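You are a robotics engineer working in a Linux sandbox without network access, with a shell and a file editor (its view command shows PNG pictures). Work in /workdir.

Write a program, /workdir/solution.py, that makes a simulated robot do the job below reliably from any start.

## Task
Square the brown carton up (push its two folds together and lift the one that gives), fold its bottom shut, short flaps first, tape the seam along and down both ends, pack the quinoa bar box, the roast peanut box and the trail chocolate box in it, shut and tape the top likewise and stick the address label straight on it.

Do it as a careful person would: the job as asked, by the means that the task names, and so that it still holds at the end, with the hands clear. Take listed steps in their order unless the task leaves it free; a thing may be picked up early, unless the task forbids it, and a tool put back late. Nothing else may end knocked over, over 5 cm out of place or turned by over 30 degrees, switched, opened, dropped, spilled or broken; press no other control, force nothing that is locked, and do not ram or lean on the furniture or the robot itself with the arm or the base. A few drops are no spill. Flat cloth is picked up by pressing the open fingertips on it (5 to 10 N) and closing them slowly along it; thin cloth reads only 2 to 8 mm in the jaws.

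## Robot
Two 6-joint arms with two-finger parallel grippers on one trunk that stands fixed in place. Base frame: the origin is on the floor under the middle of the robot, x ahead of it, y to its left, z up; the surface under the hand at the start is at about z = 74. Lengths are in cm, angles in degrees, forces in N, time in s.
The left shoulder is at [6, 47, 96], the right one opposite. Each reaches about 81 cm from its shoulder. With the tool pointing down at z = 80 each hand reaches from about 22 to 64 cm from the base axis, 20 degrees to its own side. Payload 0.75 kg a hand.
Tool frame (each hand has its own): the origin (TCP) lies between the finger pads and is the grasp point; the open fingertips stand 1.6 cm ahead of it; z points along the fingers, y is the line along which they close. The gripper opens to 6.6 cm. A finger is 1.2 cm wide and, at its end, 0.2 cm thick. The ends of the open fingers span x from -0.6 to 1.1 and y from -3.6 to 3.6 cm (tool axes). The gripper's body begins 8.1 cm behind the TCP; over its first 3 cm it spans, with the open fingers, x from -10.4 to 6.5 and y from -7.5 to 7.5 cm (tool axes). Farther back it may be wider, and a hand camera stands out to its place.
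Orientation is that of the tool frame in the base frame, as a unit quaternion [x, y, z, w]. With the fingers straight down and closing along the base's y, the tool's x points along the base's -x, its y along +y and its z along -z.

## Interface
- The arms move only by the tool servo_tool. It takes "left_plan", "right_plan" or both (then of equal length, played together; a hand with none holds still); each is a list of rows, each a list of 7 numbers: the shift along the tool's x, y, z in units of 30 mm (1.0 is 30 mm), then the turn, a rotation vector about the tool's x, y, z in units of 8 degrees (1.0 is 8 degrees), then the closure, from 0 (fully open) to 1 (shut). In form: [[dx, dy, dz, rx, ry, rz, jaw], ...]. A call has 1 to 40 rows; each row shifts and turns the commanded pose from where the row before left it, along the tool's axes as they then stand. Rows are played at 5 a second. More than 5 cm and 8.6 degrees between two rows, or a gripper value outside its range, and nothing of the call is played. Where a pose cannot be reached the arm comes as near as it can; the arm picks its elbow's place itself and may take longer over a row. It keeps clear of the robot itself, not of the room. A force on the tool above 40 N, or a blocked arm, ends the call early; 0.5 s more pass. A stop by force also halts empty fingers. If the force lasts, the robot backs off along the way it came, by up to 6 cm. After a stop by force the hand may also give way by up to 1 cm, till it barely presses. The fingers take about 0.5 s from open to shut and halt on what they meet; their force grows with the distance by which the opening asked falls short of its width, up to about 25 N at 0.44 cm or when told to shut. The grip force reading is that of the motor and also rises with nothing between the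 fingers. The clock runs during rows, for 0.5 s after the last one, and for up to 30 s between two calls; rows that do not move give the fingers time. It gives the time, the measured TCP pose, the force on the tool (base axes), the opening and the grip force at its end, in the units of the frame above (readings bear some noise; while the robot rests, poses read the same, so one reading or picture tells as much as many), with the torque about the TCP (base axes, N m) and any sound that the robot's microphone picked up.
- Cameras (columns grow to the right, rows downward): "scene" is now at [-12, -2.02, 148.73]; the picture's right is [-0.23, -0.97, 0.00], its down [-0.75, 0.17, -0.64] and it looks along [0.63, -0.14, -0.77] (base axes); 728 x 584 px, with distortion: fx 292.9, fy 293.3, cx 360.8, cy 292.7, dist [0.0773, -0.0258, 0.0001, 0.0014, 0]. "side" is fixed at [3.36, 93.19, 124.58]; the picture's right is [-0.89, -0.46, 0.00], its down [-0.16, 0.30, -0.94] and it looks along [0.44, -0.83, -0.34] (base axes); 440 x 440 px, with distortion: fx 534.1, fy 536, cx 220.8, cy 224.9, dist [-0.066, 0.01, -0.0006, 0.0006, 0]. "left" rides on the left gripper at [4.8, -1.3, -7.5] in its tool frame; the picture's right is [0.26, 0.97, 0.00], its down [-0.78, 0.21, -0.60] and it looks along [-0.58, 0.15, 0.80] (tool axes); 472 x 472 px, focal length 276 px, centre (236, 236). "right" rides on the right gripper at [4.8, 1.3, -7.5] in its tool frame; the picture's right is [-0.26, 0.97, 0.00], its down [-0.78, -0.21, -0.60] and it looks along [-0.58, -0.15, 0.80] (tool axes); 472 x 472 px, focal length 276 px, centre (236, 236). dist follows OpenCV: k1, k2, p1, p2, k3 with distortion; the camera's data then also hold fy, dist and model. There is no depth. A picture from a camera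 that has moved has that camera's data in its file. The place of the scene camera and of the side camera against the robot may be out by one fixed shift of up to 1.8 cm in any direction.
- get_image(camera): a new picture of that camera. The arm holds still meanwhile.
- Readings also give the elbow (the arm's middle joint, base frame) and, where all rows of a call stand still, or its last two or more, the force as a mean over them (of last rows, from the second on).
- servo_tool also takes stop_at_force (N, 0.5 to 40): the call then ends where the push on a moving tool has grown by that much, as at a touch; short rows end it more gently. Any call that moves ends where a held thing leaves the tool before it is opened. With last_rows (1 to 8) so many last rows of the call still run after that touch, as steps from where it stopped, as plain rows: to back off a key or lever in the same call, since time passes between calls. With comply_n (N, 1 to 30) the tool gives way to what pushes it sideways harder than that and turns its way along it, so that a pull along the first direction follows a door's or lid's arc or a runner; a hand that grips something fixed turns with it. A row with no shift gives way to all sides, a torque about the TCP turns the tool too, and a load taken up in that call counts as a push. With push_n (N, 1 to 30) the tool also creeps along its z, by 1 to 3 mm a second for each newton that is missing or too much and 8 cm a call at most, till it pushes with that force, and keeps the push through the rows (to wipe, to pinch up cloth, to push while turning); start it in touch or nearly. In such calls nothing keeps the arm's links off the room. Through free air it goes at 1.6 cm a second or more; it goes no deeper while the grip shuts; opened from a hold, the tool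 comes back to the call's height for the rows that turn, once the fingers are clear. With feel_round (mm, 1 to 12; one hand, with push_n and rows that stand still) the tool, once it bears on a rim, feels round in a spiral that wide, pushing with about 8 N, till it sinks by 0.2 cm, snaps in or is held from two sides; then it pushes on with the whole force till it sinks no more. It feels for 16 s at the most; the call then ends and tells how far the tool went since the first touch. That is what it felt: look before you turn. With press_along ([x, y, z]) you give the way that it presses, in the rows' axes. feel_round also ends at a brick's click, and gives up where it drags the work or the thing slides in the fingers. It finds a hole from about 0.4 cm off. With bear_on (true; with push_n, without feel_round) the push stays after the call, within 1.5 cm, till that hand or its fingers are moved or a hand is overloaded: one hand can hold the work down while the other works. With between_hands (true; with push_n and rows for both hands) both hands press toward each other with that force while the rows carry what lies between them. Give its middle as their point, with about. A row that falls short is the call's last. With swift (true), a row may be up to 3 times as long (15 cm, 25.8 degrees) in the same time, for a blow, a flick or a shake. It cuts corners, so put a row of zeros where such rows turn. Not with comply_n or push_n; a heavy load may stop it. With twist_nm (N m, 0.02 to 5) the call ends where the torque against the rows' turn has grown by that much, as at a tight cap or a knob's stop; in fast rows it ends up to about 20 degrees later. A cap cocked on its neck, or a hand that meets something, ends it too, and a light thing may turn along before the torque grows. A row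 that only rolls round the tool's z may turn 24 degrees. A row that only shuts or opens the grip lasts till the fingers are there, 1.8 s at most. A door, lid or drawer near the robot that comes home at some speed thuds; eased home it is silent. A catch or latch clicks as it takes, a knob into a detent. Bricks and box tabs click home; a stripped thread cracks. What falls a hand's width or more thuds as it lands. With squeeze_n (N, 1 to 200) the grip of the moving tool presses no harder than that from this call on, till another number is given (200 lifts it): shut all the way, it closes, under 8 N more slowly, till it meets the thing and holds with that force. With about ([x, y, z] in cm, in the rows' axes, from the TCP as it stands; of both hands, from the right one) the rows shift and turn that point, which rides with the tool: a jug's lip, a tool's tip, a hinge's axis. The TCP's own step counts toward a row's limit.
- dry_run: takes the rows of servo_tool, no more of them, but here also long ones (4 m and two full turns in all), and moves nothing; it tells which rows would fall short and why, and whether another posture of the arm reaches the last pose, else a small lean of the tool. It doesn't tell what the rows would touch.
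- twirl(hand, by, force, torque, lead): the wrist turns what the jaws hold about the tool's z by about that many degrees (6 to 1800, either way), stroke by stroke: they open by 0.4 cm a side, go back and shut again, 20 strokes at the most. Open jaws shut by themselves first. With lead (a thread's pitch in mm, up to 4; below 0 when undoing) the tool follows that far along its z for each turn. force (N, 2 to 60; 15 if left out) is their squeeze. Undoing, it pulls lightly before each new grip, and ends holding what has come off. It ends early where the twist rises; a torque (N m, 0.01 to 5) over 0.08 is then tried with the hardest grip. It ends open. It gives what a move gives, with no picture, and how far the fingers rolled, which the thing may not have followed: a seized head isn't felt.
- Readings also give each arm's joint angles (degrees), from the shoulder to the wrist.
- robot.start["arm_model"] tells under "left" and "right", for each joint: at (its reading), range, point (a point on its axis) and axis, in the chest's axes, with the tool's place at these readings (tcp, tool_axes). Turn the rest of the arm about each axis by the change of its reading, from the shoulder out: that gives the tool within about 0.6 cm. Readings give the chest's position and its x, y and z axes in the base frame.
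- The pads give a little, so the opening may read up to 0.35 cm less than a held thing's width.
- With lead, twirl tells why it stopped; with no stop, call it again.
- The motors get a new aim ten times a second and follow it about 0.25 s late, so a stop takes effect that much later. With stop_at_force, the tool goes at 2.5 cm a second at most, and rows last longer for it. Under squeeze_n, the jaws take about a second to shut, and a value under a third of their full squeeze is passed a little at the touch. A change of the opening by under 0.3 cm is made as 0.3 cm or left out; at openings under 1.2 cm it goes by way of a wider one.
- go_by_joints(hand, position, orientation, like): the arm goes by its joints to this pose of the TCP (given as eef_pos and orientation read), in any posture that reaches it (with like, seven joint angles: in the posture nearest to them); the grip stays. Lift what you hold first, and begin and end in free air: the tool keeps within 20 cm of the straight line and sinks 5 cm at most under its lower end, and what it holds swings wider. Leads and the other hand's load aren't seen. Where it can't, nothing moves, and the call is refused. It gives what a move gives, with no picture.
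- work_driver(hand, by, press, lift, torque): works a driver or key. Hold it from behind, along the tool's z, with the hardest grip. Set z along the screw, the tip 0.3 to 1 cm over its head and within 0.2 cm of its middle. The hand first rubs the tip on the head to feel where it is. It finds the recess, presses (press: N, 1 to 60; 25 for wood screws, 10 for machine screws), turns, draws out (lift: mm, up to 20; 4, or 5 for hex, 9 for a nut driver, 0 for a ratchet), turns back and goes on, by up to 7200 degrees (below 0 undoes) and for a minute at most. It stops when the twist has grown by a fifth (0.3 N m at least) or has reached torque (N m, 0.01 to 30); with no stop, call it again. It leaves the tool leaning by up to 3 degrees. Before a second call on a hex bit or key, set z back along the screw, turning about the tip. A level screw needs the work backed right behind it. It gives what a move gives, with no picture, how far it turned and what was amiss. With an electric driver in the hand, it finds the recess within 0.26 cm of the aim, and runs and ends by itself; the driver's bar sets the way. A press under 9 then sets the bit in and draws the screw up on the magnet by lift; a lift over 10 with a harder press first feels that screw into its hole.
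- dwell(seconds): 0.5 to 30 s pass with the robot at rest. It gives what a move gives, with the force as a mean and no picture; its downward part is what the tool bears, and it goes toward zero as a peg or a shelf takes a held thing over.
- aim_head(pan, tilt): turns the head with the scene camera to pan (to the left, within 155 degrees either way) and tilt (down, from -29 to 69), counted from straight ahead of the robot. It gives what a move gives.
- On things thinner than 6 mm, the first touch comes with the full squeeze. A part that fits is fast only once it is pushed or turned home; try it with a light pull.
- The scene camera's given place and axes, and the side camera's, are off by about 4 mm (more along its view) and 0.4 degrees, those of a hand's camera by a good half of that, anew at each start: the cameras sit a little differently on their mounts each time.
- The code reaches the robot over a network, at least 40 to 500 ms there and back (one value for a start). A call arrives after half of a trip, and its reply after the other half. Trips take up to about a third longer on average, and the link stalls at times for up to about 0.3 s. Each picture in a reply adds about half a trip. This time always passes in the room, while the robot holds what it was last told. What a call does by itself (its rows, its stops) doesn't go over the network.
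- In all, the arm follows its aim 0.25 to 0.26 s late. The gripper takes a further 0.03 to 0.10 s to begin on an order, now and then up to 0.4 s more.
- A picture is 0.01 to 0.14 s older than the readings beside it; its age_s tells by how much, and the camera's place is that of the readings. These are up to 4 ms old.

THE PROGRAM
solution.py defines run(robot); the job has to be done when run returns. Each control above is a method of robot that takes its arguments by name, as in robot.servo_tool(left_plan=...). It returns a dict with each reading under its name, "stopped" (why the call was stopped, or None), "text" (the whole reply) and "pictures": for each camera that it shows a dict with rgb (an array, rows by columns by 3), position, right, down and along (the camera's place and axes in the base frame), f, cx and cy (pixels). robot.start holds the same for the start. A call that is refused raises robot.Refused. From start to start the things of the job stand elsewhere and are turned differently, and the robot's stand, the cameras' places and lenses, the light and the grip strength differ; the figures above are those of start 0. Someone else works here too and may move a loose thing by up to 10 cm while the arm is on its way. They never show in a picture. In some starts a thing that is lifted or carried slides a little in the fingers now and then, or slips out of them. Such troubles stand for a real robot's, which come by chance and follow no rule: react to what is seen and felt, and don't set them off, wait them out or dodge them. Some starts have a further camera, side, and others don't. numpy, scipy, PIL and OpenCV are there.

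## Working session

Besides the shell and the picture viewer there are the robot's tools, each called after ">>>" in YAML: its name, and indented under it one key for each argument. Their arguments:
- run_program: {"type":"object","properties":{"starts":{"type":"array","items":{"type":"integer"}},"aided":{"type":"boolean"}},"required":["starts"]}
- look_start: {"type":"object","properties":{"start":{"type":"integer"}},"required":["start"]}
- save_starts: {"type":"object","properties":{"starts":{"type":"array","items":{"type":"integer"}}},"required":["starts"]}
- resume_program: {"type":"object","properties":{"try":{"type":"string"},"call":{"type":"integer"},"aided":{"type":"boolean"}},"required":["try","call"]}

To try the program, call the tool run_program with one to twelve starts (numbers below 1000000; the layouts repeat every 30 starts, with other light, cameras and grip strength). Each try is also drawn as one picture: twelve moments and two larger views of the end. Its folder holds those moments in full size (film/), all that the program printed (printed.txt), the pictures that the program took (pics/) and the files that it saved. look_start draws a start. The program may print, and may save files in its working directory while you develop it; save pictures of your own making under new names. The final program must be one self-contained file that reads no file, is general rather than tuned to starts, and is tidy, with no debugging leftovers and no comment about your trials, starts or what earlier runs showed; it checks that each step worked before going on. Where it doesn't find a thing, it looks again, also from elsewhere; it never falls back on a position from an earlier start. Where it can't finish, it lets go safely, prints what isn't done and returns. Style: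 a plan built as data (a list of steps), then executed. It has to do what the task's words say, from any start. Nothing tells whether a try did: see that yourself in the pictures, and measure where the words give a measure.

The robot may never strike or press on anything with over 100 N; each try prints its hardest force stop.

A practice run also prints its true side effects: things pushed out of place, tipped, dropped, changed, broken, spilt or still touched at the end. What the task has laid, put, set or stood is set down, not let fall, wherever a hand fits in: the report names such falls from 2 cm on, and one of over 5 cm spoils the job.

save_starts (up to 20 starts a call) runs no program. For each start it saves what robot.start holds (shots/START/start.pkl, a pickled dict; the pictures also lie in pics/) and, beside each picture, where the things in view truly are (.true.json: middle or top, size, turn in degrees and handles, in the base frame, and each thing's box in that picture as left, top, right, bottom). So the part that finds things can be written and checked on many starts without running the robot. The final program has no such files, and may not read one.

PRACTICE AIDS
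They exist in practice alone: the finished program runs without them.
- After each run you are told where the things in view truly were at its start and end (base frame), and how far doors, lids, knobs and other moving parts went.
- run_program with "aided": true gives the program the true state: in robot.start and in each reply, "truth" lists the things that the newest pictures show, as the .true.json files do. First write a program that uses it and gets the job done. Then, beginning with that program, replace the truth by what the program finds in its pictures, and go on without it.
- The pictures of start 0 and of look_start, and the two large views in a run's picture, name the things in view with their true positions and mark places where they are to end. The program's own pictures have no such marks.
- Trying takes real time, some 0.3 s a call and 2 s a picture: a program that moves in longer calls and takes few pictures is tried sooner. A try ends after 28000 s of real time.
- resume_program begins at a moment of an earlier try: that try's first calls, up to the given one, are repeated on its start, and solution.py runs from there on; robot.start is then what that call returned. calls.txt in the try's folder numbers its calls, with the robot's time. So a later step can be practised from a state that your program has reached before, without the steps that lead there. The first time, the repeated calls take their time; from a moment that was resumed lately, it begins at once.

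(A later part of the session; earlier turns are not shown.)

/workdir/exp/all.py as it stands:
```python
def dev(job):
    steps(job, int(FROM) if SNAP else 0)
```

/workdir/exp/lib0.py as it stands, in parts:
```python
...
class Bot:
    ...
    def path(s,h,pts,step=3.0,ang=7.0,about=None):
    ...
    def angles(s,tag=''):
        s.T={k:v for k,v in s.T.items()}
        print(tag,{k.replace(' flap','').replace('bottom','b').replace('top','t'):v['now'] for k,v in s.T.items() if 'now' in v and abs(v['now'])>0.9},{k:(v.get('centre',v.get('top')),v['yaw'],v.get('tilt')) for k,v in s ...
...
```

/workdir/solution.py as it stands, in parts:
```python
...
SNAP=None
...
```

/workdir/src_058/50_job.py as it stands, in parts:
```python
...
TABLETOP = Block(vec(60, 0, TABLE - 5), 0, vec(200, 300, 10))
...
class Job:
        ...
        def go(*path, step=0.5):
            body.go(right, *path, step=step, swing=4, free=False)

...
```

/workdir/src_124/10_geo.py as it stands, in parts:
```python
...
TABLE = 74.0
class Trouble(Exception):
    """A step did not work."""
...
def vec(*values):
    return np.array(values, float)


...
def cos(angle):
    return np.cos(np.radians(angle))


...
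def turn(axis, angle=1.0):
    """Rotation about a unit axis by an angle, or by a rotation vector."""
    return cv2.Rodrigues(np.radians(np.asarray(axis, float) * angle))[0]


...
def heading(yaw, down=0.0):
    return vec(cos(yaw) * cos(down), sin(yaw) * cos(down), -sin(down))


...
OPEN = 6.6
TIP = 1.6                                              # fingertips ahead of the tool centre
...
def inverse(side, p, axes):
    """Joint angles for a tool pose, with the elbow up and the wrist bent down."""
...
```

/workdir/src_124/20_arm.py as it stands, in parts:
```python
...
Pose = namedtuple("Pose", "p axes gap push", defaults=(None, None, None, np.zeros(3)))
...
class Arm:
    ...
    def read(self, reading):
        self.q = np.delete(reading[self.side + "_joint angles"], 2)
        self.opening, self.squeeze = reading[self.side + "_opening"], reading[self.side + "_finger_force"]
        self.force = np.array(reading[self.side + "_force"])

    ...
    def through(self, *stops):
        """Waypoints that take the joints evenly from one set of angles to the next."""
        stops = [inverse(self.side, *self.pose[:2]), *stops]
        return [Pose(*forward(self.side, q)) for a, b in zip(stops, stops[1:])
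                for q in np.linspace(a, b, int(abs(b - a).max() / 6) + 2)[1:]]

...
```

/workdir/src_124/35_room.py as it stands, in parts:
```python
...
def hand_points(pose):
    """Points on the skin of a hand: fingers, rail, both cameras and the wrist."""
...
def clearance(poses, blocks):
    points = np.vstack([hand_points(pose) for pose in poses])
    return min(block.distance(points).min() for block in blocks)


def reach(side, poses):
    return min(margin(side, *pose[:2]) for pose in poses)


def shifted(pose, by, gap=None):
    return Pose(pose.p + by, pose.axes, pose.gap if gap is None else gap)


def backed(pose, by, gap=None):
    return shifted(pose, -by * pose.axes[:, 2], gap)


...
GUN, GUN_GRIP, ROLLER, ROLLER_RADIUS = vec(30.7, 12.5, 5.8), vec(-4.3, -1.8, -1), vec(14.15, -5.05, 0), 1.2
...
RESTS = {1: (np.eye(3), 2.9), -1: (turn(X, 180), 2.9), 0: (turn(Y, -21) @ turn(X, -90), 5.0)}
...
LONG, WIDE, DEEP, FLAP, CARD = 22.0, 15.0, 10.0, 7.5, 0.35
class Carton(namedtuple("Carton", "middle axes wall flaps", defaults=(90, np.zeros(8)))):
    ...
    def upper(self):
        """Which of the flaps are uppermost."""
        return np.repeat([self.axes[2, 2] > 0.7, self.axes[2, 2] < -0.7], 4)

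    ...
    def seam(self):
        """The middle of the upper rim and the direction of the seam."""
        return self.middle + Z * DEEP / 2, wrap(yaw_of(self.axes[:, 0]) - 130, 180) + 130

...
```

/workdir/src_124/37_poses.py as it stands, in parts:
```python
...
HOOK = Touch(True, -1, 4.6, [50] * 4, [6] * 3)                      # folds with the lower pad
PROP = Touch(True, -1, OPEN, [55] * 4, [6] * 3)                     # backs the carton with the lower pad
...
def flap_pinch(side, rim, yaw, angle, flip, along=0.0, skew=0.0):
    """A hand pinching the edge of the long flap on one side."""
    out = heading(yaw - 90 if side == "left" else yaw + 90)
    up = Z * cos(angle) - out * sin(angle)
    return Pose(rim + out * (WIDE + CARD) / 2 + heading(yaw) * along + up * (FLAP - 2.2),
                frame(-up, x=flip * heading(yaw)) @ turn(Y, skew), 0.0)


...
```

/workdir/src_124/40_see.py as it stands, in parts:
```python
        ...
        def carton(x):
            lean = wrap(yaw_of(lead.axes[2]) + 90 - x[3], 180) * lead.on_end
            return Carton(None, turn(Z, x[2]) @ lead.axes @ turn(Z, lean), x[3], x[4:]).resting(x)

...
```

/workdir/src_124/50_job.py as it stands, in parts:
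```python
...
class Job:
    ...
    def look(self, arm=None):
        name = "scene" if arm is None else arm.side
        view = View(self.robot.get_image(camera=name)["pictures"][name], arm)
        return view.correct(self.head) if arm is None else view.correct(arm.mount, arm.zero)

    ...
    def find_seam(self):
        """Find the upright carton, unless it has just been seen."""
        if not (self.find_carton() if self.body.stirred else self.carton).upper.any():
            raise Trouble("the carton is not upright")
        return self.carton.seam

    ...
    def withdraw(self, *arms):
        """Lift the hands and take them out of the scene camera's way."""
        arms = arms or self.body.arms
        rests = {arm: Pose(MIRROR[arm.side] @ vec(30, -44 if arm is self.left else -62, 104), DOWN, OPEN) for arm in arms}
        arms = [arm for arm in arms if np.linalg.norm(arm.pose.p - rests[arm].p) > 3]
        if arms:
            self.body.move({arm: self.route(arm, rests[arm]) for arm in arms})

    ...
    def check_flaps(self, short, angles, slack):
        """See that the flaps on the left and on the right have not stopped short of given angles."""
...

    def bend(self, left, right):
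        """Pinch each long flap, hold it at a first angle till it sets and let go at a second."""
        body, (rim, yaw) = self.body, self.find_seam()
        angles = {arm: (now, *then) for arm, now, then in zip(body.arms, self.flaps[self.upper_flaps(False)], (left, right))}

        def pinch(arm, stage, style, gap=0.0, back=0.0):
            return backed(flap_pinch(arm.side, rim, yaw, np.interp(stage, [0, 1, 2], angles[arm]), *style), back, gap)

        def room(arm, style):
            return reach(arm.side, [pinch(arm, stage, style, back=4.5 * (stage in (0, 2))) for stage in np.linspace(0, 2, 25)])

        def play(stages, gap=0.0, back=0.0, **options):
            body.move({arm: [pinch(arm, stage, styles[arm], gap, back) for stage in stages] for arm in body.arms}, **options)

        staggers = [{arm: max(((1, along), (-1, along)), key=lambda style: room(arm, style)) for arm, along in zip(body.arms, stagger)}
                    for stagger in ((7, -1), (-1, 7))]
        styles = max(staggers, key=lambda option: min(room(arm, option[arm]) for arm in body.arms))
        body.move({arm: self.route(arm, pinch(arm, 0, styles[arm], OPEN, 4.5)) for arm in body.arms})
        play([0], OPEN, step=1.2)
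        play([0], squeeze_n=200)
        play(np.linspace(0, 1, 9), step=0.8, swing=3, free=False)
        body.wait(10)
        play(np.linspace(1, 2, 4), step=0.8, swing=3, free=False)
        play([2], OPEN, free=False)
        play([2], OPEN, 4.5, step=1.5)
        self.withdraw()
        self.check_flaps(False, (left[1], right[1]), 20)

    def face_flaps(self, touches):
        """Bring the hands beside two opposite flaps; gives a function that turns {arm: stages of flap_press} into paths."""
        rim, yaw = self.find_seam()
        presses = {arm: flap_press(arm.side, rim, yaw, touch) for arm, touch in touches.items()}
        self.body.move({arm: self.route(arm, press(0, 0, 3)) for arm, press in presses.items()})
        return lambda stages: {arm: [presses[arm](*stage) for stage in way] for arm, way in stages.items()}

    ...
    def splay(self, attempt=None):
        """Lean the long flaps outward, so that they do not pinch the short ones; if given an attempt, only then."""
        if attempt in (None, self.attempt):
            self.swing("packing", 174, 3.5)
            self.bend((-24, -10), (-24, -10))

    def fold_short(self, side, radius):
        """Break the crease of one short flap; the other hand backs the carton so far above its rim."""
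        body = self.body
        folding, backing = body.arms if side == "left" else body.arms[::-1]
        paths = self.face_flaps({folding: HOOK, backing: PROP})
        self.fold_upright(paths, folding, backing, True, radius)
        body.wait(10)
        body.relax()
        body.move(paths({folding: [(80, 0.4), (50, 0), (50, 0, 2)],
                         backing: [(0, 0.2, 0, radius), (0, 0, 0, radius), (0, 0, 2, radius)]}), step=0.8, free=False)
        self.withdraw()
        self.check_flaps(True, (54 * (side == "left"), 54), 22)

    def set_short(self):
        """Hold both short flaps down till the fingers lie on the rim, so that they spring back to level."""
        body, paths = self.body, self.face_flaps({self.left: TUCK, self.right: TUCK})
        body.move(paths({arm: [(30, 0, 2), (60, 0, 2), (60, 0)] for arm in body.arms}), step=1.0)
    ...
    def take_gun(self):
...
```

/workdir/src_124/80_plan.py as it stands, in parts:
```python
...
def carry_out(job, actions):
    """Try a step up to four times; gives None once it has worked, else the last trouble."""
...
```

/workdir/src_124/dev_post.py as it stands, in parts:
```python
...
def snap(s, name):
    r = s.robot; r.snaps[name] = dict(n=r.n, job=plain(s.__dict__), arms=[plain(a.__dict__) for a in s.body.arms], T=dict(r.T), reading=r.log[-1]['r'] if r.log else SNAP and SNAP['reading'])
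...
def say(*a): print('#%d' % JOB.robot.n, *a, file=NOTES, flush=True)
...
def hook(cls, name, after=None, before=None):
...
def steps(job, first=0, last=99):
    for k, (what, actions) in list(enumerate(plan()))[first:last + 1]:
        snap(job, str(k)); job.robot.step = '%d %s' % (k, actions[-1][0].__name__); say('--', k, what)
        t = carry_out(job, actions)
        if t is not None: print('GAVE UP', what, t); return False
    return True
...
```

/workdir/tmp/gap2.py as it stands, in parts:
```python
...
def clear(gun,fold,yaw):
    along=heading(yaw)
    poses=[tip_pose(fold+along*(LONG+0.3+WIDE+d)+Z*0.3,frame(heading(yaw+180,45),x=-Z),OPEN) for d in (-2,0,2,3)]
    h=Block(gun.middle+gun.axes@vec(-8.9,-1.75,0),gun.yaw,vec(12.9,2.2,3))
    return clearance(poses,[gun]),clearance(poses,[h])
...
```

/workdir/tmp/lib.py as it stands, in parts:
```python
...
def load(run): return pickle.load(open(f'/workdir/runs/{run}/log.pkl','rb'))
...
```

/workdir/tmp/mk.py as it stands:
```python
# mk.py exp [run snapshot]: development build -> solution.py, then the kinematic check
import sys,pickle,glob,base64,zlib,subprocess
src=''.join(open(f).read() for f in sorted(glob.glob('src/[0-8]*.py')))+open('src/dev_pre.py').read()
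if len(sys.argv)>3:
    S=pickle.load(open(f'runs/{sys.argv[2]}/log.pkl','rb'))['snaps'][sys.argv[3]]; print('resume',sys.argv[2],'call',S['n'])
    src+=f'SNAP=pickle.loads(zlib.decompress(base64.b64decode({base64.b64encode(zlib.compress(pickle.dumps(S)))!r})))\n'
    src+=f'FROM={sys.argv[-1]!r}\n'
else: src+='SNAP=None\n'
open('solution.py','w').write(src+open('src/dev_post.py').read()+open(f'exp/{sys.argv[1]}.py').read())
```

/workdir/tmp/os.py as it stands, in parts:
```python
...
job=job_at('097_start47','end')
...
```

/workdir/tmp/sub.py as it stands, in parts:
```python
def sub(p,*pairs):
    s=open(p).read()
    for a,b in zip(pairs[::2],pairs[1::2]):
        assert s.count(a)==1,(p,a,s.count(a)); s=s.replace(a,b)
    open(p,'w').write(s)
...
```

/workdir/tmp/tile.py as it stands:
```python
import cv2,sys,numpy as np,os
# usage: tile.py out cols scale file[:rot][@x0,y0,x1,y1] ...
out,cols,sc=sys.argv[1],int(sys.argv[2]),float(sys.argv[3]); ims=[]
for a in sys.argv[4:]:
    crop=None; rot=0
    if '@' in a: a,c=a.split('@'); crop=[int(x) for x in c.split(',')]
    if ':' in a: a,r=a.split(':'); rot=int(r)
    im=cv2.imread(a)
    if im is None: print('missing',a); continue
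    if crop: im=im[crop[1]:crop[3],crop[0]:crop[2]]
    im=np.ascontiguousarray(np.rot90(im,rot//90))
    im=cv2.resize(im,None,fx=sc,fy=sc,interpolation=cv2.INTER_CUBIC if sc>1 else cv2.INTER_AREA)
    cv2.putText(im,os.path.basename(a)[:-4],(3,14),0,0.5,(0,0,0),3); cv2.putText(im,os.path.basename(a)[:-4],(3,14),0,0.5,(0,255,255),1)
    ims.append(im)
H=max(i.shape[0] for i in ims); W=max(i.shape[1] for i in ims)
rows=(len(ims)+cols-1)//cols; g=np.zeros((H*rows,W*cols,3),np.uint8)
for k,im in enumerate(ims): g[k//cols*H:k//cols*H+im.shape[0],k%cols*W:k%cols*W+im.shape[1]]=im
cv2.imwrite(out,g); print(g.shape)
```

```bash
cd /workdir; sed -n '/-- 7/,$p' runs/125_start913/notes.txt | tr -s ' ' | cut -c1-200; python3 tmp/tile.py tmp/t.png 5 2 $(for f in $(ls runs/125_start913/*press.png | head -20); do echo $f@230,170,430,350; done)
```

```text
#139 -- 7 splay the bottom's long flaps
#144 hold L lag[0.5 0.5 0. ] F[ 4. -6. -1.] R lag[ 0.4 -0.6 0.1] F[4. 6. 0.] T [39.6, 7.5, 86.7] 175.0 90 bb=-20 fb=-21 rw=89 lw=89
#150 carton [39.6 -0.1 86.5] yaw 174 wall 88 q 0.47 [ -8. -12. -4. 1.] T [40.0, 7.8, 86.6] 175.0 90 fb=-9
#150 -- 8 fold the bottom's right short flap
#158 carton [44.4 -8.8 86.5] yaw 90 wall 89 q 0.56 [-11. -12. 0. -2.] T [51.7, -8.4, 86.6] 92.0 90
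#162 press L lag[-0. 0.2 0.2] F[-1. 5. -1.] R lag[-0.2 0. 0.1] F[-3. -3. 0.] T [51.6, -8.2, 86.7] 92.0 90 lb=8 rw=89 fb=-9 bb=-9 lw=89
#164 press L lag[0.1 0.2 0.4] F[ 3. -1. 3.] R lag[-0.2 0.4 0.2] F[-3. -6. 1.] T [51.7, -8.1, 86.7] 93.0 90 rb=3 lb=13 rw=88 fb=-9 bb=-9 lw=88
#166 press L lag[-0.1 -0.2 0.7] F[ 4. -1. 2.] R lag[-0.3 0.3 0.1] F[-3. -6. 2.] T [52.3, -7.7, 86.6] 95.0 90 rb=4 lb=21 rw=85 bb=-9 fb=-9 lw=85
#168 press L lag[ 0. -0.2 0.7] F[ 4. -1. 1.] R lag[-0.2 0.1 -0. ] F[-2. -5. 3.] T [52.2, -7.6, 86.6] 95.0 90 rb=4 lb=32 rw=86 bb=-9 fb=-9 lw=86
#170 press L lag[ 0.1 -0.3 0.7] F[ 4. -2. 0.] R lag[-0.1 0. -0.2] F[-0. -4. 3.] T [52.2, -7.6, 86.6] 95.0 90 rb=4 lb=43 rw=86 bb=-9 fb=-9 lw=86
#172 press L lag[ 0.1 -0.3 0.7] F[ 1. 1. -1.] R lag[-0.1 0. -0.1] F[ 2. -1. 6.] T [52.1, -7.6, 86.6] 95.0 90 rb=4 lb=54 rw=86 bb=-9 fb=-9 lw=86
#174 press L lag[ 0.1 -0.3 0.7] F[ 2. -0. -0.] R lag[0.1 0.1 0.1] F[2. 0. 7.] T [52.1, -7.6, 86.6] 95.0 90 rb=4 lb=68 bb=-9 fb=-9 rw=86 lw=86
#176 press L lag[-0. -0.3 0.6] F[-0. 1. -2.] R lag[-0.1 0.1 -0.1] F[-1. -2. 9.] T [52.2, -7.6, 86.6] 95.0 90 rb=3 lb=77 bb=-9 fb=-9 rw=86 lw=86
#178 press L lag[-0.1 -0.4 0.6] F[ 2. -0. -1.] R lag[0. 0.1 0.2] F[0. 0. 4.] T [52.4, -7.4, 86.6] 94.0 90 lb=92 bb=-9 lw=88 fb=-10 rw=88
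#179 hold L lag[-0.1 -0.4 0.6] F[ 2. -0. -1.] R lag[0. 0.1 0.2] F[0. 0. 4.] T [52.4, -7.4, 86.6] 94.0 90 lb=92 bb=-9 lw=88 fb=-10 rw=88
#183 carton [45. -8.2 86.5] yaw 93 wall 88 q 0.65 [-14. -10. 0. 56.] T [52.4, -7.5, 86.6] 94.0 90
#183 -- 9 fold the bottom's left short flap
#187 press L lag[0.1 0. 0.1] F[-5. 8. -1.] R lag[-0.2 -0.2 -0.3] F[-1. -2. 0.] T [52.3, -7.3, 86.6] 95.0 90 lb=60 rb=9 lw=87 fb=-9 rw=87 bb=-9
#189 press L lag[-0.5 -0.4 0.2] F[-4. 7. -0.] R lag[-0.3 -0.1 -0.3] F[-1. -3. 1.] T [51.5, -7.6, 86.6] 100.0 90 lb=60 rb=13 lw=82 fb=-10 rw=82 bb=-9
#191 press L lag[-0.3 -0.5 0.3] F[-4. 9. 1.] R lag[-0.3 -0. -0.3] F[-1. -4. 4.] T [51.4, -7.6, 86.7] 100.0 90 lb=60 rb=22 lw=82 fb=-10 rw=82 bb=-9
#193 press L lag[-0.4 -0.2 0.1] F[-5. 9. -0.] R lag[-0.3 -0.1 -0.2] F[ 0. -4. 6.] T [51.4, -7.6, 86.7] 100.0 90 lb=60 rb=35 lw=82 fb=-10 bb=-9 rw=82
#195 press L lag[-0.2 -0.4 0. ] F[-4. 8. 2.] R lag[-0.2 0. -0.1] F[-1. -2. 5.] T [51.3, -7.6, 86.6] 101.0 90 lb=61 rb=45 lw=82 fb=-11 bb=-9 rw=82
#197 press L lag[-0.2 -0.3 0.1] F[-5. 7. 3.] R lag[-0.2 0. -0.1] F[ 1. -2. 4.] T [51.3, -7.6, 86.6] 101.0 90 lb=61 rb=57 lw=82 fb=-11 bb=-9 rw=82
#199 press L lag[-0.3 -0.3 -0.4] F[-4. 6. 6.] R lag[-0.2 0.1 0.1] F[ 2. -1. 3.] T [51.4, -7.6, 86.6] 100.0 90 lb=63 rb=63 lw=82 fb=-10 bb=-11 rw=82
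#201 press L lag[-0.6 -0.4 -0.8] F[ 1. 2. 12.] R lag[-0.1 0.1 0.1] F[ 1. -3. 3.] T [51.4, -7.6, 86.6] 100.0 90 lb=64 rb=71 lw=84 fb=-10 rw=84 bb=-13
#203 press L lag[-0.5 -0.3 -0.5] F[-1. 5. 14.] R lag[-0.1 0.2 0.3] F[ 2. -1. 3.] T [51.4, -7.6, 86.6] 100.0 90 lb=65 rb=73 lw=84 fb=-10 rw=84 bb=-14
#205 press L lag[-0.9 -0.4 -0.8] F[ 1. -0. 17.] R lag[0. 0.3 0.4] F[-3. -4. 1.] T [51.4, -7.5, 86.6] 99.0 90 lb=66 rb=82 lw=87 fb=-10 rw=87 bb=-11
#207 press L lag[ 0. -0.4 2.1] F[-2. 3. 4.] R lag[ 0.4 -0.1 0.4] F[-1. -2. 0.] T [50.9, -6.9, 86.6] 99.0 90 lb=66 rb=112 lw=87 fb=-10 rw=87 bb=-9
#209 press L lag[0.5 0.1 2. ] F[-2. 2. 0.] R lag[ 0.3 -0.2 0.2] F[-3. -1. -1.] T [50.8, -6.7, 86.6] 100.0 90 lb=64 rb=108 lw=87 fb=-10 rw=87 bb=-9
#210 hold L lag[0.5 0.1 2. ] F[-2. 2. 0.] R lag[ 0.3 -0.2 0.2] F[-3. -1. -1.] T [50.8, -6.7, 86.6] 100.0 90 lb=64 rb=108 lw=87 fb=-10 rw=87 bb=-9
#214 carton [43.6 -7.9 86.5] yaw 99 wall 88 q 0.66 [-15. -10. 65. 56.] T [50.9, -6.6, 86.6] 100.0 90
#214 -- 10 press the bottom's short flaps down
#222 carton [44.5 -8.6 86.5] yaw 91 wall 88 q 0.67 [-12. -9. 69. 56.] T [51.9, -8.2, 86.6] 92.0 90
#234 hold L lag[ 0.1 0.8 -0.8] F[ 7. -16. 5.] R lag[ 0.2 -0.5 -0.6] F[4. 9. 8.] T [51.5, -8.0, 86.6] 92.0 90 lb=152 rb=150 lw=89 rw=89 fb=-9 bb=-9
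#238 carton [44.4 -8.6 86.5] yaw 91 wall 90 q 0.66 [-12. -11. 82. 98.] T [51.7, -7.9, 86.6] 92.0 90
(1440, 2000, 3)
```

View /workdir/tmp/t.png

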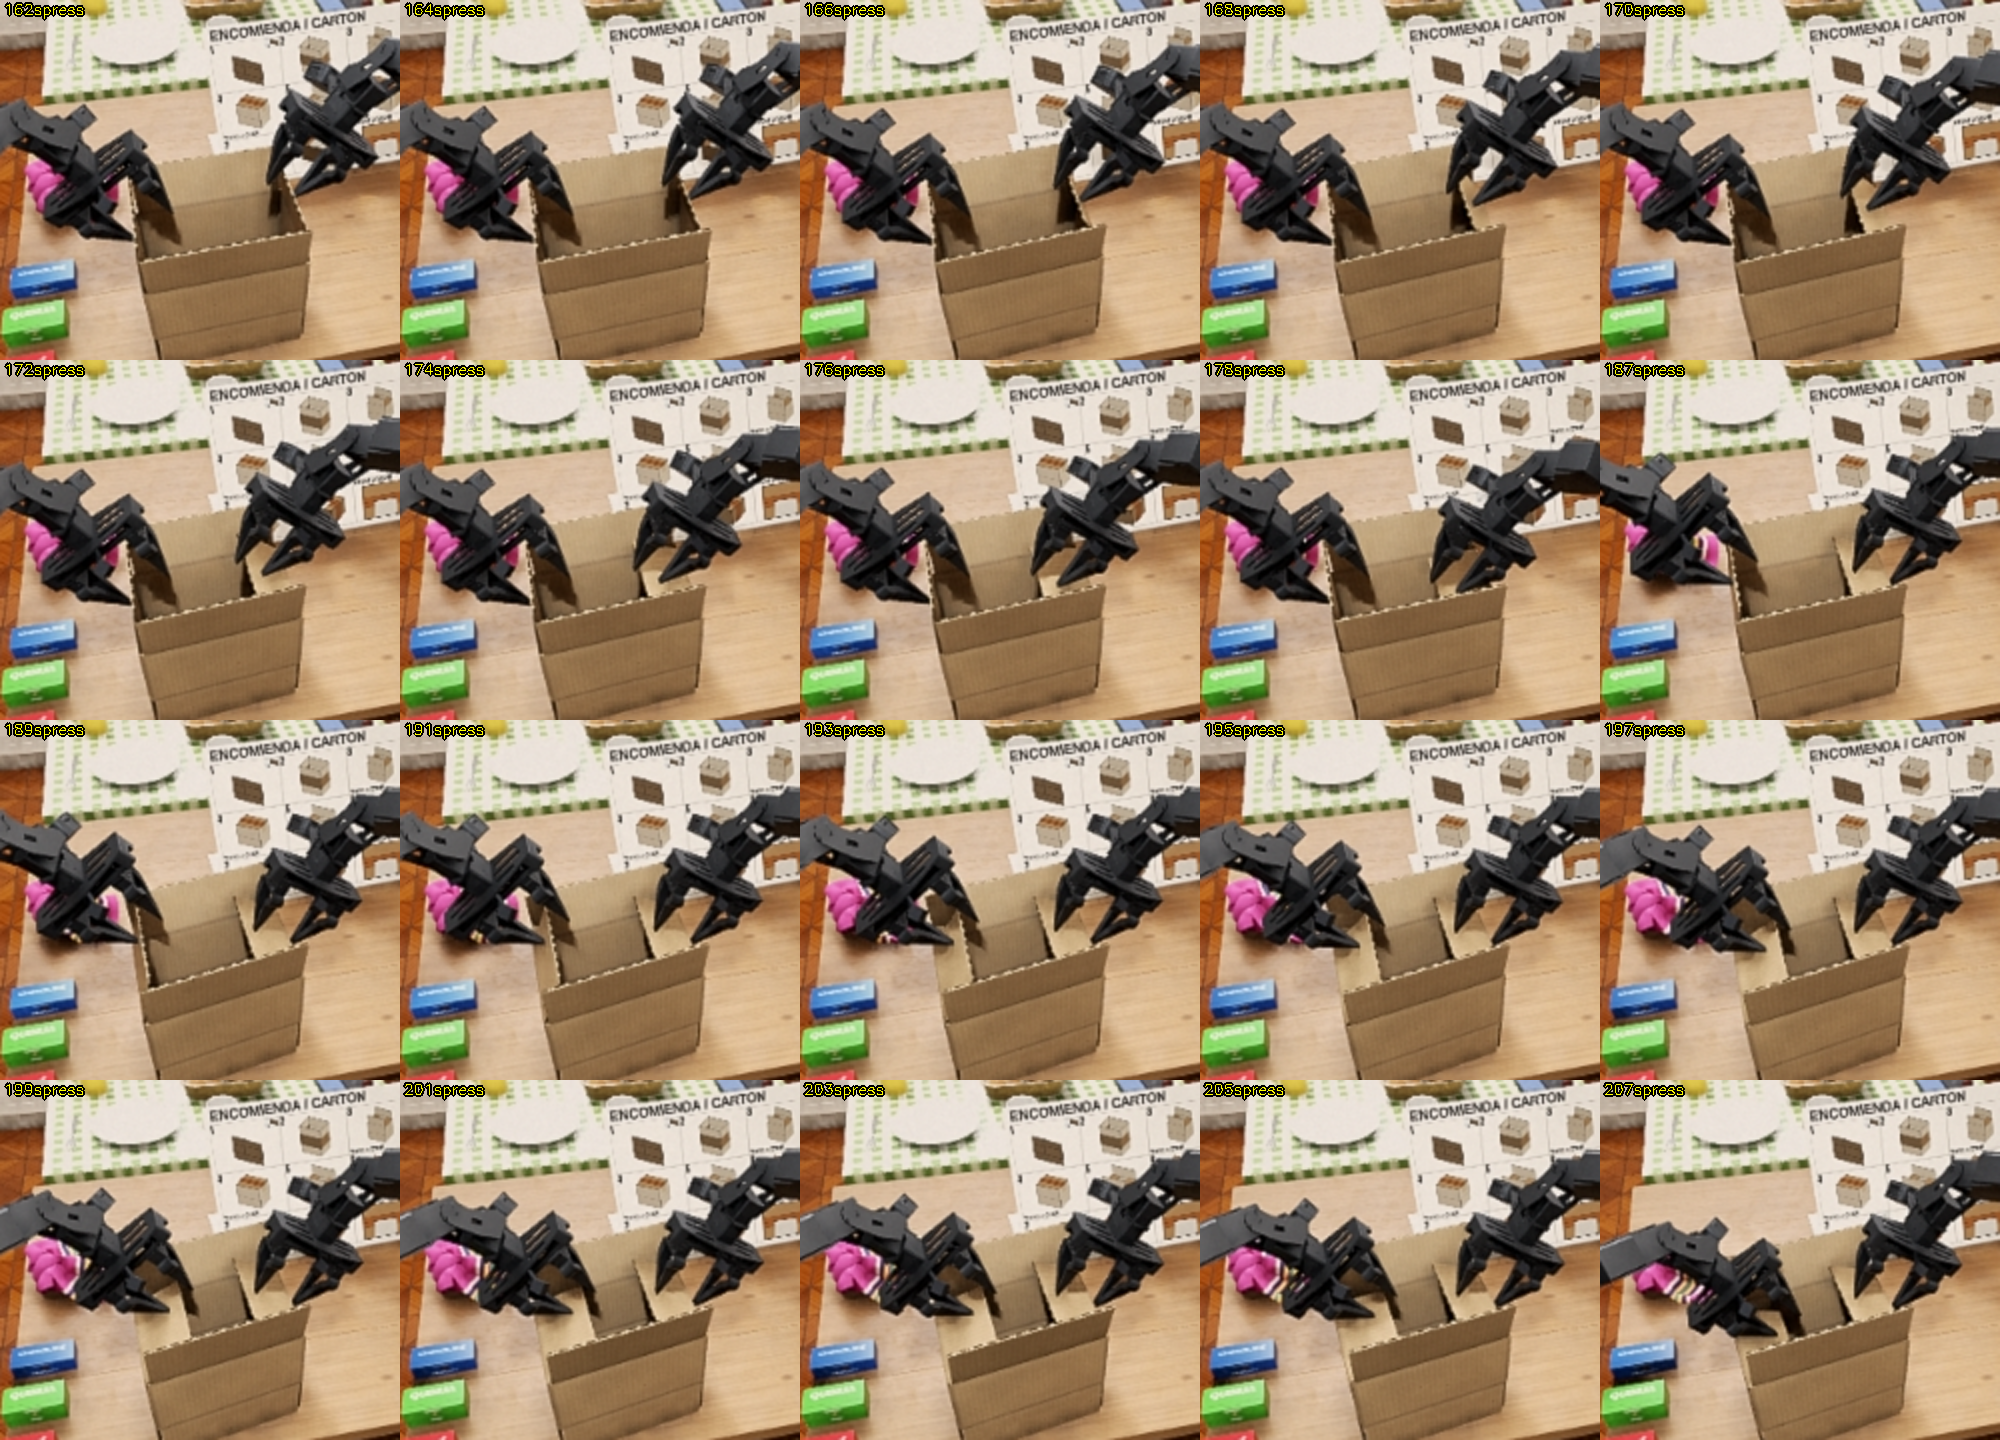

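```bash
cd /workdir && cat > tmp/shear.py <<'E'
import re,glob,os,numpy as np
rows=[]
for f in sorted(glob.glob('runs/*/notes.txt')):
    run=f.split('/')[1]
    if int(run.split('_')[0])<95: continue
    L=open(f).read().split('\n'); step=None; last=None; out=[]
    for l in L:
        m=re.match(r'#\d+ -- (\d+)',l)
        if m: step=int(m[1])
        m=re.search(r'carton \[(.*?)\] yaw (-?\d+) wall (\d+).* T \[(.*?)\] (-?[\d.]+)',l)
        if m: last=(float(m[2]),float(m[3]),float(m[5]))
        m=re.search(r'hold .* T \[(.*?)\] (-?[\d.]+) \d+(.*)',l)
        if m and step in (8,9) and last:
            w=re.search(r'[lr]w=(\d+)',m[3])
            d=(float(m[2])-last[2]+90)%180-90; e=(last[2]-last[0]+90)%180-90
            out.append('%d: err%+.0f w%.0f d%+.0f w%s'%(step,e,last[1],d,w and w[1])); rows.append((step,e,last[1],d))
        if 'TROUBLE' in l and step in (8,9,10): out.append('%d TROUBLE %s'%(step,l.split('TROUBLE')[1][:24]))
    if out: print(run,' | '.join(out))
R=np.array(rows)
for s in (8,9):
    r=R[R[:,0]==s]; print(s,len(r),r.mean(0),r.std(0),np.corrcoef(r[:,1:].T)[2])
E
python3 tmp/shear.py
```

```text
097_start32 8: err+1 w86 d-1 w90 | 9: err+1 w91 d+1 w89
097_start34 8: err+1 w88 d+0 w90 | 9: err+1 w88 d+7 w80
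097_start38 8: err+1 w89 d+0 w89 | 9: err+0 w88 d+3 w86
097_start39 8: err+1 w89 d+0 w90 | 9: err+1 w89 d+7 w79
097_start40 8: err+0 w88 d+1 w89 | 9: err+0 w90 d+7 w82
097_start41 8: err+0 w88 d+1 w90 | 9: err+0 w88 d+9 w81
097_start47 8: err+0 w90 d+1 w88 | 9: err+0 w89 d+9 w80
097_start49 8: err+1 w90 d+0 w90 | 9: err+1 w90 d+1 w89
097_start51 8: err+0 w86 d+0 w89 | 9: err+0 w88 d+9 w80 | 10 TROUBLE  the move was stopped: s
097_start52 8: err+1 w87 d+31 w58 | 8 TROUBLE  a flap has sprung back  | 8: err+1 w75 d+1 w89 | 9: err+1 w88 d+10 w78
097_start53 8: err-1 w89 d+0 w89 | 9: err-1 w91 d+10 w80
097_start54 8: err-1 w88 d+15 w70 | 8 TROUBLE  a flap has sprung back  | 8: err+0 w79 d+1 w88 | 9: err+1 w88 d+1 w87
098_start52 8: err+1 w88 d+0 w90 | 9: err+2 w90 d+9 w78
099_start52 8: err+1 w88 d+0 w89
100_start34 9: err+0 w87 d+23 w18 | 9 TROUBLE  the carton was not foun | 9 TROUBLE  the carton was not foun | 9 TROUBLE  the carton was not foun | 9 TROUBLE  the carton was not foun
100_start39 9: err+0 w88 d+0 w90
100_start40 9: err+1 w86 d+23 w20 | 9 TROUBLE  the carton was not foun | 9 TROUBLE  the carton was not foun | 9 TROUBLE  the carton was not foun | 9 TROUBLE  the carton was not foun
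100_start41 9: err+1 w86 d+23 w21 | 9 TROUBLE  the carton was not foun | 9 TROUBLE  the carton was not foun | 9 TROUBLE  the carton was not foun | 9 TROUBLE  the carton was not foun
100_start51 9 TROUBLE  a flap is stuck [('step | 9: err-1 w82 d+18 w73 | 10 TROUBLE  the move was stopped: s
100_start52 9: err+1 w88 d+3 w87
100_start53 9: err-1 w91 d+16 w76 | 10 TROUBLE  the move was stopped: s
100_start54 9: err+0 w86 d+3 w87
101_start34 9: err+1 w88 d+2 w87 | 10 TROUBLE  a flap has sprung back 
101_start40 9: err+0 w88 d+0 w90
101_start41 9 TROUBLE  a flap is stuck [('step | 9 TROUBLE  the carton was not foun | 9 TROUBLE  the left arm cannot rea | 9 TROUBLE  the left arm cannot rea
101_start51 9: err+0 w87 d+2 w87
101_start53 9: err-1 w88 d+2 w88
103_start41 8: err+1 w88 d+4 w84 | 9: err+0 w87 d-1 w86
105_start41 8: err+1 w88 d+0 w88 | 9: err+1 w88 d+1 w88
106_start60 8: err+0 w89 d-1 w89 | 9: err+0 w89 d+0 w88
106_start61 8: err+0 w88 d+1 w88 | 9: err+1 w88 d+0 w88
106_start63 8: err+0 w89 d+0 w89 | 9: err+1 w89 d+1 w88
106_start65 8: err+1 w88 d+0 w89 | 9: err+2 w88 d+1 w88
106_start66 8: err+2 w90 d-1 w89 | 9: err+1 w88 d-1 w90
106_start67 8: err+1 w84 d+0 w88 | 9: err+1 w88 d+0 w88
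106_start72 8: err+0 w88 d+1 w88 | 9: err+0 w87 d+2 w88
106_start78 8: err-1 w88 d+0 w88 | 9: err-1 w88 d-1 w89
106_start79 8: err+1 w89 d+0 w88 | 9: err+1 w88 d+0 w88
106_start85 8: err-1 w86 d+1 w87 | 9: err-1 w87 d-1 w89
106_start86 8: err+0 w86 d+0 w88 | 9: err+0 w87 d+1 w87
114_start301 8: err+0 w88 d-1 w90 | 9: err+0 w89 d+0 w89
114_start309 8: err+0 w88 d+1 w89 | 9: err+1 w89 d-1 w89
114_start310 8: err+1 w87 d+0 w88 | 9: err+1 w88 d+0 w88 | 9 TROUBLE  a flap has sprung back  | 9: err+1 w87 d+0 w87
114_start318 8: err+0 w90 d+0 w89 | 9: err+0 w89 d-1 w89
114_start319 8: err+1 w90 d+1 w88 | 9: err+1 w89 d+0 w88
114_start320 8: err+0 w87 d+0 w89 | 9: err+0 w88 d+1 w88
114_start344 8: err+0 w90 d+0 w89 | 9: err+0 w90 d+0 w89
114_start354 8: err+0 w88 d+0 w88 | 9: err-1 w90 d+1 w89
114_start373 8: err+1 w89 d+0 w87 | 9: err+1 w87 d+5 w86 | 9 TROUBLE  the move was stopped: s | 9: err+1 w87 d+0 w87 | 9 TROUBLE  a flap has sprung back  | 9: err+1 w87 d+0 w89 | 9: err+2 w88 d+0 w88
114_start375 8: err+0 w86 d+1 w88 | 9: err+0 w89 d+0 w88
114_start72 8: err+1 w88 d+3 w87 | 9: err+1 w88 d+2 w88
114_start73 8: err+0 w89 d+0 w90 | 9: err+1 w89 d+0 w88
116_start354 8: err+0 w88 d+0 w90 | 9: err+0 w89 d-2 w90
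116_start373 8: err+2 w88 d+1 w87 | 9: err+2 w88 d+1 w88
116_start402 8: err+0 w87 d+1 w88 | 9: err+1 w88 d+1 w87
116_start403 8: err+2 w88 d-1 w89 | 9: err+1 w89 d+1 w87
116_start404 8: err+0 w88 d+2 w87 | 9: err+0 w88 d-1 w89
116_start405 8: err+0 w88 d-2 w90 | 9: err+0 w89 d+0 w89
116_start406 8: err+1 w86 d+0 w88 | 9: err+0 w88 d+2 w87
116_start407 8: err+0 w90 d-1 w89 | 9: err+0 w88 d+0 w89
116_start408 8: err+0 w87 d+1 w88 | 9: err+0 w88 d-1 w88
116_start409 8: err+0 w90 d+0 w89 | 9: err+1 w89 d-1 w89
116_start410 8: err-1 w86 d+2 w87 | 9: err-1 w88 d+0 w89
116_start73 8: err+0 w90 d+0 w90 | 9: err+1 w89 d+2 w88
118_start600 8: err+0 w90 d+1 w88 | 9: err+1 w89 d+1 w88
118_start607 8: err+0 w87 d+0 w88 | 9: err+0 w87 d+0 w89
118_start611 8: err+1 w87 d+0 w88 | 9: err+0 w88 d+0 w89
118_start612 8: err+0 w87 d+1 w88 | 9: err+1 w88 d+1 w87
118_start613 8: err+2 w89 d-1 w90 | 9: err+2 w89 d-1 w88
118_start614 8: err+0 w88 d+0 w89 | 9: err+0 w90 d+1 w88
118_start615 8: err+0 w85 d+0 w88 | 9: err+0 w87 d+0 w88
118_start618 8: err-1 w87 d+0 w88 | 9: err+0 w88 d+0 w88
118_start619 8: err+1 w89 d-2 w90 | 9: err+0 w90 d+1 w89
118_start620 8: err-1 w86 d+0 w88 | 9: err+0 w90 d+0 w88
118_start633 8: err+1 w85 d+0 w87 | 9: err+1 w87 d+0 w88
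118_start637 8: err+0 w87 d+0 w89 | 9: err+0 w88 d+1 w88
120_start310 8: err+0 w87 d+0 w89 | 9: err+0 w88 d+0 w88
120_start319 8: err+1 w92 d+2 w87 | 9: err+2 w88 d+0 w88
120_start408 8: err+0 w88 d+0 w87 | 9: err+0 w88 d+0 w88
120_start612 8: err+1 w86 d-1 w88 | 9: err+0 w89 d+1 w88
120_start618 8: err+0 w89 d+1 w88 | 9: err+0 w88 d-1 w89
120_start633 8: err+1 w87 d+1 w88 | 9: err+1 w87 d+1 w87
120_start660 8: err+0 w90 d+1 w89 | 9: err+1 w89 d+1 w88
120_start661 8: err+0 w88 d+0 w88 | 9: err-1 w87 d+6 w87
120_start662 8: err+1 w89 d+3 w87 | 9: err+1 w88 d+0 w88
120_start663 8: err+1 w87 d+1 w88 | 9: err+2 w87 d+4 w87
120_start664 8: err+1 w88 d+1 w88 | 9: err+0 w88 d+0 w89
120_start73 8: err+0 w90 d-1 w90 | 9: err+2 w90 d-1 w89
125_start913 8: err+2 w89 d+2 w88 | 9: err+1 w88 d+6 w87
8 78 [ 8.          0.3974359  87.71794872  0.92307692] [0.         0.73971137 2.27527083 3.93462353] [-0.01152061 -0.04252194  1.        ]
9 91 [ 9.          0.47252747 88.1978022   2.52747253] [0.         0.78922217 1.25110747 5.20004366] [-0.09554176 -0.26602497  1.        ]
```

```bash
cd /workdir && grep -n "RESTS\|^GUN\|^ROLL\|^HANDLE\|^PLATE" -A1 src/*.py | head -50; sed -n '/^def fit_gun/,/^def fit_held/p' src/40_see.py; cat tmp/fall.sh; cat tmp/sub.py; python3 - <<'E'
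import pickle
L=pickle.load(open('/workdir/runs/121_start660/log.pkl','rb'))
print(L['snaps']['end']['T']['red tape gun'])
E
```

```text
src/35_room.py:67:GUN, GUN_GRIP, ROLLER, ROLLER_RADIUS = vec(30.7, 12.5, 5.8), vec(-4.3, -1.8, -1), vec(14.15, -5.05, 0), 1.2
src/35_room.py:68:HANDLE = Block(vec(-8.9, -1.75, 0), 0, vec(12.9, 2.2, 3)).corners()
src/35_room.py-69-HUB = disc(vec(3.45, 0.87, 2.5), 3.6)
src/35_room.py:70:ROLL = np.r_[disc(vec(3.45, 0.87, 2.4), 5.5), disc(vec(3.45, 0.87, -2.4), 5.5)]
src/35_room.py:71:PLATE = np.array([(u, v, -2.8) for u, v in ((-3.2, 1.2), (6.5, 1.2), (14.3, -5.2), (14.3, -6.3), (-3.2, -3.9))])
src/35_room.py-72-BAND = np.array([(u, v, w) for u, v in ((10.3, -0.6), (13.2, -6), (14.2, -6.3), (15.3, -5.3)) for w in (-2.4, 2.4)])
--
src/35_room.py:75:RESTS = {1: (np.eye(3), 2.9), -1: (turn(X, 180), 2.9), 0: (turn(Y, -21) @ turn(X, -90), 5.0)}
src/35_room.py-76-
--
src/40_see.py:221:    red, (_, saturation, brightness), (axes, height) = tinted(view.rgb, RED) * region, colours(view.rgb), RESTS[side]
src/40_see.py-222-    if not red.any():
--
src/50_job.py:736:        body, arm, axes = self.body, self.right, gun.axes @ RESTS[0][0]
src/50_job.py-737-        top, roller = gun.middle + axes @ ROLL.mean(0) + 3.3 * Z, Block(gun.middle + axes @ ROLLER, gun.yaw, vec(5, 6, 4))
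def fit_gun(view, region, side=1):
    """The tape gun with its red hub up (side 1), its grey plate up (-1) or standing on its roll (0), or None."""
    red, (_, saturation, brightness), (axes, height) = tinted(view.rgb, RED) * region, colours(view.rgb), RESTS[side]
    if not red.any():
        return None
    grey = ramp(0.18 - saturation * brightness, 0.06) * np.interp(brightness, [0.11, 0.17, 0.55, 0.8], [0, 1, 1, 0.8])     # it may glare
    vivid = ramp(saturation - np.median(saturation[region & (saturation > 0.17)]) - 0.17, 0.1)
    top, colour, afar, close = {1: (HUB, red, (2, 6), (10, 6)), -1: (PLATE, grey, (2, 9), (3, 20)),
                                0: (ROLL, np.max([vivid, red, 0.6 * grey], 0), (2, 22), (2, 22))}[side]
    parts = (HANDLE @ axes.T, np.cumsum(red - 0.3, 1)), (top @ axes.T, np.cumsum(colour * region - 0.5, 1))      # half the handle may be hidden
    guesses = [Block(at_height(spot - turn(Z, yaw) @ axes @ part.mean(0), TABLE + height), yaw, GUN)
               for spot, part, yaw in product(patches(view, red > 0.5, TABLE + GUN[2]), (HUB, HANDLE), range(-180, 180, 8))]

    def scores(gun):
        return np.array([cover(view, sums, gun.middle + part @ gun.axes.T) for part, sums in parts])

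    _, gun = best_fit(lambda gun: scores(gun).sum(), guesses, 0.4)
    return gun if gun and (scores(gun) > (afar if view.arm is None else close)).all() else None


def fit_held_gun(view, middle, axes):
export OMP_NUM_THREADS=1; for s in ${@:-0 1 2 3 4 5 6 7 8 9 10 11}; do echo $s; done | xargs -P2 -I{} sh -c 'echo "{}: $(python3 tmp/fake.py {} 2>&1 | cut -c1-400 | tail -4)"'
def sub(p,*pairs):
    s=open(p).read()
    for a,b in zip(pairs[::2],pairs[1::2]):
        assert s.count(a)==1,(p,a,s.count(a)); s=s.replace(a,b)
    open(p,'w').write(s)
def cut(p,a,b,new):
    s=open(p).read(); i=s.index(a); j=s.index(b,i) if b else len(s); open(p,'w').write(s[:i]+new+s[j:])
{'name': 'red tape gun', 'centre': [53.3, -53.6, 78.9], 'size': [30.7, 12.5, 5.8], 'yaw': 113.0, 'tilt': 90, 'foot_top_z': [67.6, 90.3], 'handles': [[56.9, -62.2, 77.2]]}
```

```bash
cd /workdir && cat > tmp/e.py <<'E'
import sys; sys.path.insert(0,'tmp')
from sub import *
sub('src/50_job.py',
'''        """Pinch each long flap, hold it at a first angle till it sets and let go at a second."""
        body, (rim, yaw) = self.body, self.find_seam()
''','''        """Pinch each long flap, hold it at a first angle till it sets and let go at a second; walls that are askew are set square."""
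        body, (rim, yaw) = self.body, self.find_seam()
        shears = {self.left: -self.shear(), self.right: self.shear()}
''',
'''            return backed(flap_pinch(arm.side, rim, yaw, np.interp(stage, [0, 1, 2], angles[arm]), *style), back, gap)
''','''            middle = rim + heading(yaw) * shears[arm] * np.interp(stage, [0, 1, 2], [1, -1, 0])
            return backed(flap_pinch(arm.side, middle, yaw, np.interp(stage, [0, 1, 2], angles[arm]), *style), back, gap)
''',
'''    def bend(self, left, right):
''','''    def shear(self):
        """How far along the seam the untaped carton's right long wall has shifted, if it is clearly out of square."""
        self.find_seam()
        return WIDE / 2 * cos(self.carton.wall) if self.carton.upper[0] and abs(self.carton.wall - 90) > 9 else 0.0

    def bend(self, left, right):
''',
'''so that they do not pinch the short ones; if given an attempt, only then."""
        if attempt in (None, self.attempt):''','''so that they do not pinch the short ones; if given an attempt, only then or out of square."""
        if attempt in (None, self.attempt) or self.shear():''',
'''        paths = self.face_flaps({folding: HOOK, backing: PROP})
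''','''        paths = self.face_flaps({folding: HOOK, backing: PROP})
        before, yaw = self.flaps.copy(), self.carton.seam[1]
''',
'''        self.check_flaps(True, (54 * (side == "left"), 54), 22)
''','''        self.check_flaps(True, (54 * (side == "left"), 54), 22)
        if abs(self.carton.seam[1] - yaw) > 13:
            self.flaps, self.hoped = before, [self.carton._replace(wall=62)]
            raise Trouble("the carton has given way instead of its flap")
''')
E
python3 tmp/e.py
cat > exp/shear.py <<'E'
PICS = 1
def dev(job):
    old = Job.shear
    Job.shear = lambda s: -3.7
    _i = np.interp
    def interp(x, xs, ys, *a):
        return _i(x, xs, [0, -1, -0.5] if isinstance(ys, list) and ys == [1, -1, 0] else ys, *a)
    if not SNAP: steps(job, 0, 7)
    np.interp = interp
    job.robot.step = 'shear'; job.bend((-12, -10), (-12, -10))
    np.interp, Job.shear = _i, old
    steps(job, 8, 9)
    job.robot.step = 'edge'; snap(job, 'edge')
    body, arm, home = job.body, job.right, job.home
    job.take_gun()
    best = None
    for yaw in range(-180, 180, 10):
        axes = turn(Z, yaw) @ RESTS[0][0]; hand = axes @ job.gun_hold.T
        pose = Pose(vec(50, -55, TABLE + 5.3) + axes @ GUN_GRIP, hand, 0.0)
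        m = min(reach('right', [pose, shifted(pose, 12 * Z), backed(pose, 7)]), 20) + 10 * min(clearance([pose, backed(pose, 7, OPEN)], [TABLETOP]), 1)
        if best is None or m > best[0]: best = m, yaw, pose
    say('edge', best[:2], hand_points(best[2])[:, 2].min())
    pose = shifted(best[2], Z * max(0, TABLE + 0.7 - hand_points(best[2]._replace(gap=OPEN))[:, 2].min()))
    body.go(arm, *arm.through(inverse('right', *shifted(pose, 12 * Z)[:2])), step=2)
    body.go(arm, pose, step=1)
    job.put_back.clear(); arm.lever = Z * TIP
    body.go(arm, Pose(gap=OPEN), Pose(), backed(pose, 7, OPEN), step=1)
    job.withdraw(arm)
    job.look(None, 'edge'); say(job.robot.fresh.get('red tape gun'))
    snap(job, 'edged')
    print(carry_out(job, [(Job.lay_gun_ready,)]))
    job.look(None, 'end'); say(job.robot.fresh.get('red tape gun'))
hook(Job, 'find_gun', lambda r, *a: say('gun', r[0].middle, r[0].yaw, r[1], JOB.robot.fresh.get('red tape gun')))
E
python3 tmp/mk.py shear; python3 tmp/fake.py 13 2>&1 | tail -5; ls -t tmp/*notes* notes.txt tmp/*/notes.txt 2>/dev/null | head; grep -n "chdir" tmp/fake.py
```

```text
Traceback (most recent call last):
  File "/workdir/tmp/fake.py", line 30, in <module>
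    s=sys.argv[1]; r=pickle.load(open(f'/workdir/shots/{s}/start.pkl','rb')); r['text']=''; r['truth']=[t for f in glob.glob(f'/workdir/shots/{s}/pics/*.true.json') for t in json.load(open(f))['things']]
                                 ~~~~^^^^^^^^^^^^^^^^^^^^^^^^^^^^^^^^^^^^^^
FileNotFoundError: [Errno 2] No such file or directory: '/workdir/shots/13/start.pkl'
4:G={'FAKE':True}; src=''.join(open(f).read() for f in sorted(glob.glob('src/[0-8]*.py')))+open('src/dev_pre.py').read()+'SNAP=None\n'+open('src/dev_post.py').read()+open('exp/all.py').read(); D='/tmp/fk'+sys.argv[1]+os.environ.get('SEED',''); os.makedirs(D,exist_ok=True); os.chdir(D); exec(src,G)
```

```bash
cd /workdir && sh tmp/fall.sh 0 7; sed "s#exp/all.py#exp/shear.py#" tmp/fake.py > tmp/fake2.py; python3 tmp/fake2.py 7 2>&1 | tail -5; grep -n "edge" /tmp/fk7/notes.txt; python3 tmp/mk.py shear 125_start913 8 8
```

```text
7: end at call 527 26 stick_label 
0: end at call 527 26 stick_label 
None
end at call 198 edge {('edge', 'right', 'table'): -1.2}
20:#191 edge (np.float64(-50.01124505726979), 70) 69.00187536989448
resume 125_start913 call 150
```

```bash
cd /workdir && sed -i 's/axes = turn(Z, yaw) @ RESTS\[0\]\[0\]; hand/axes = turn(Z, yaw) @ turn(Y, 5) @ turn(X, -90); hand/; s/TABLE + 5.3/TABLE + 6.6/' exp/shear.py; python3 tmp/fake2.py 7 2>&1 | tail -5; grep -n "edge" /tmp/fk7/notes.txt; python3 tmp/mk.py shear 125_start913 8 8
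```

```text
None
end at call 199 edge 
20:#191 edge (30, -30) 75.70445441249902
resume 125_start913 call 150
```

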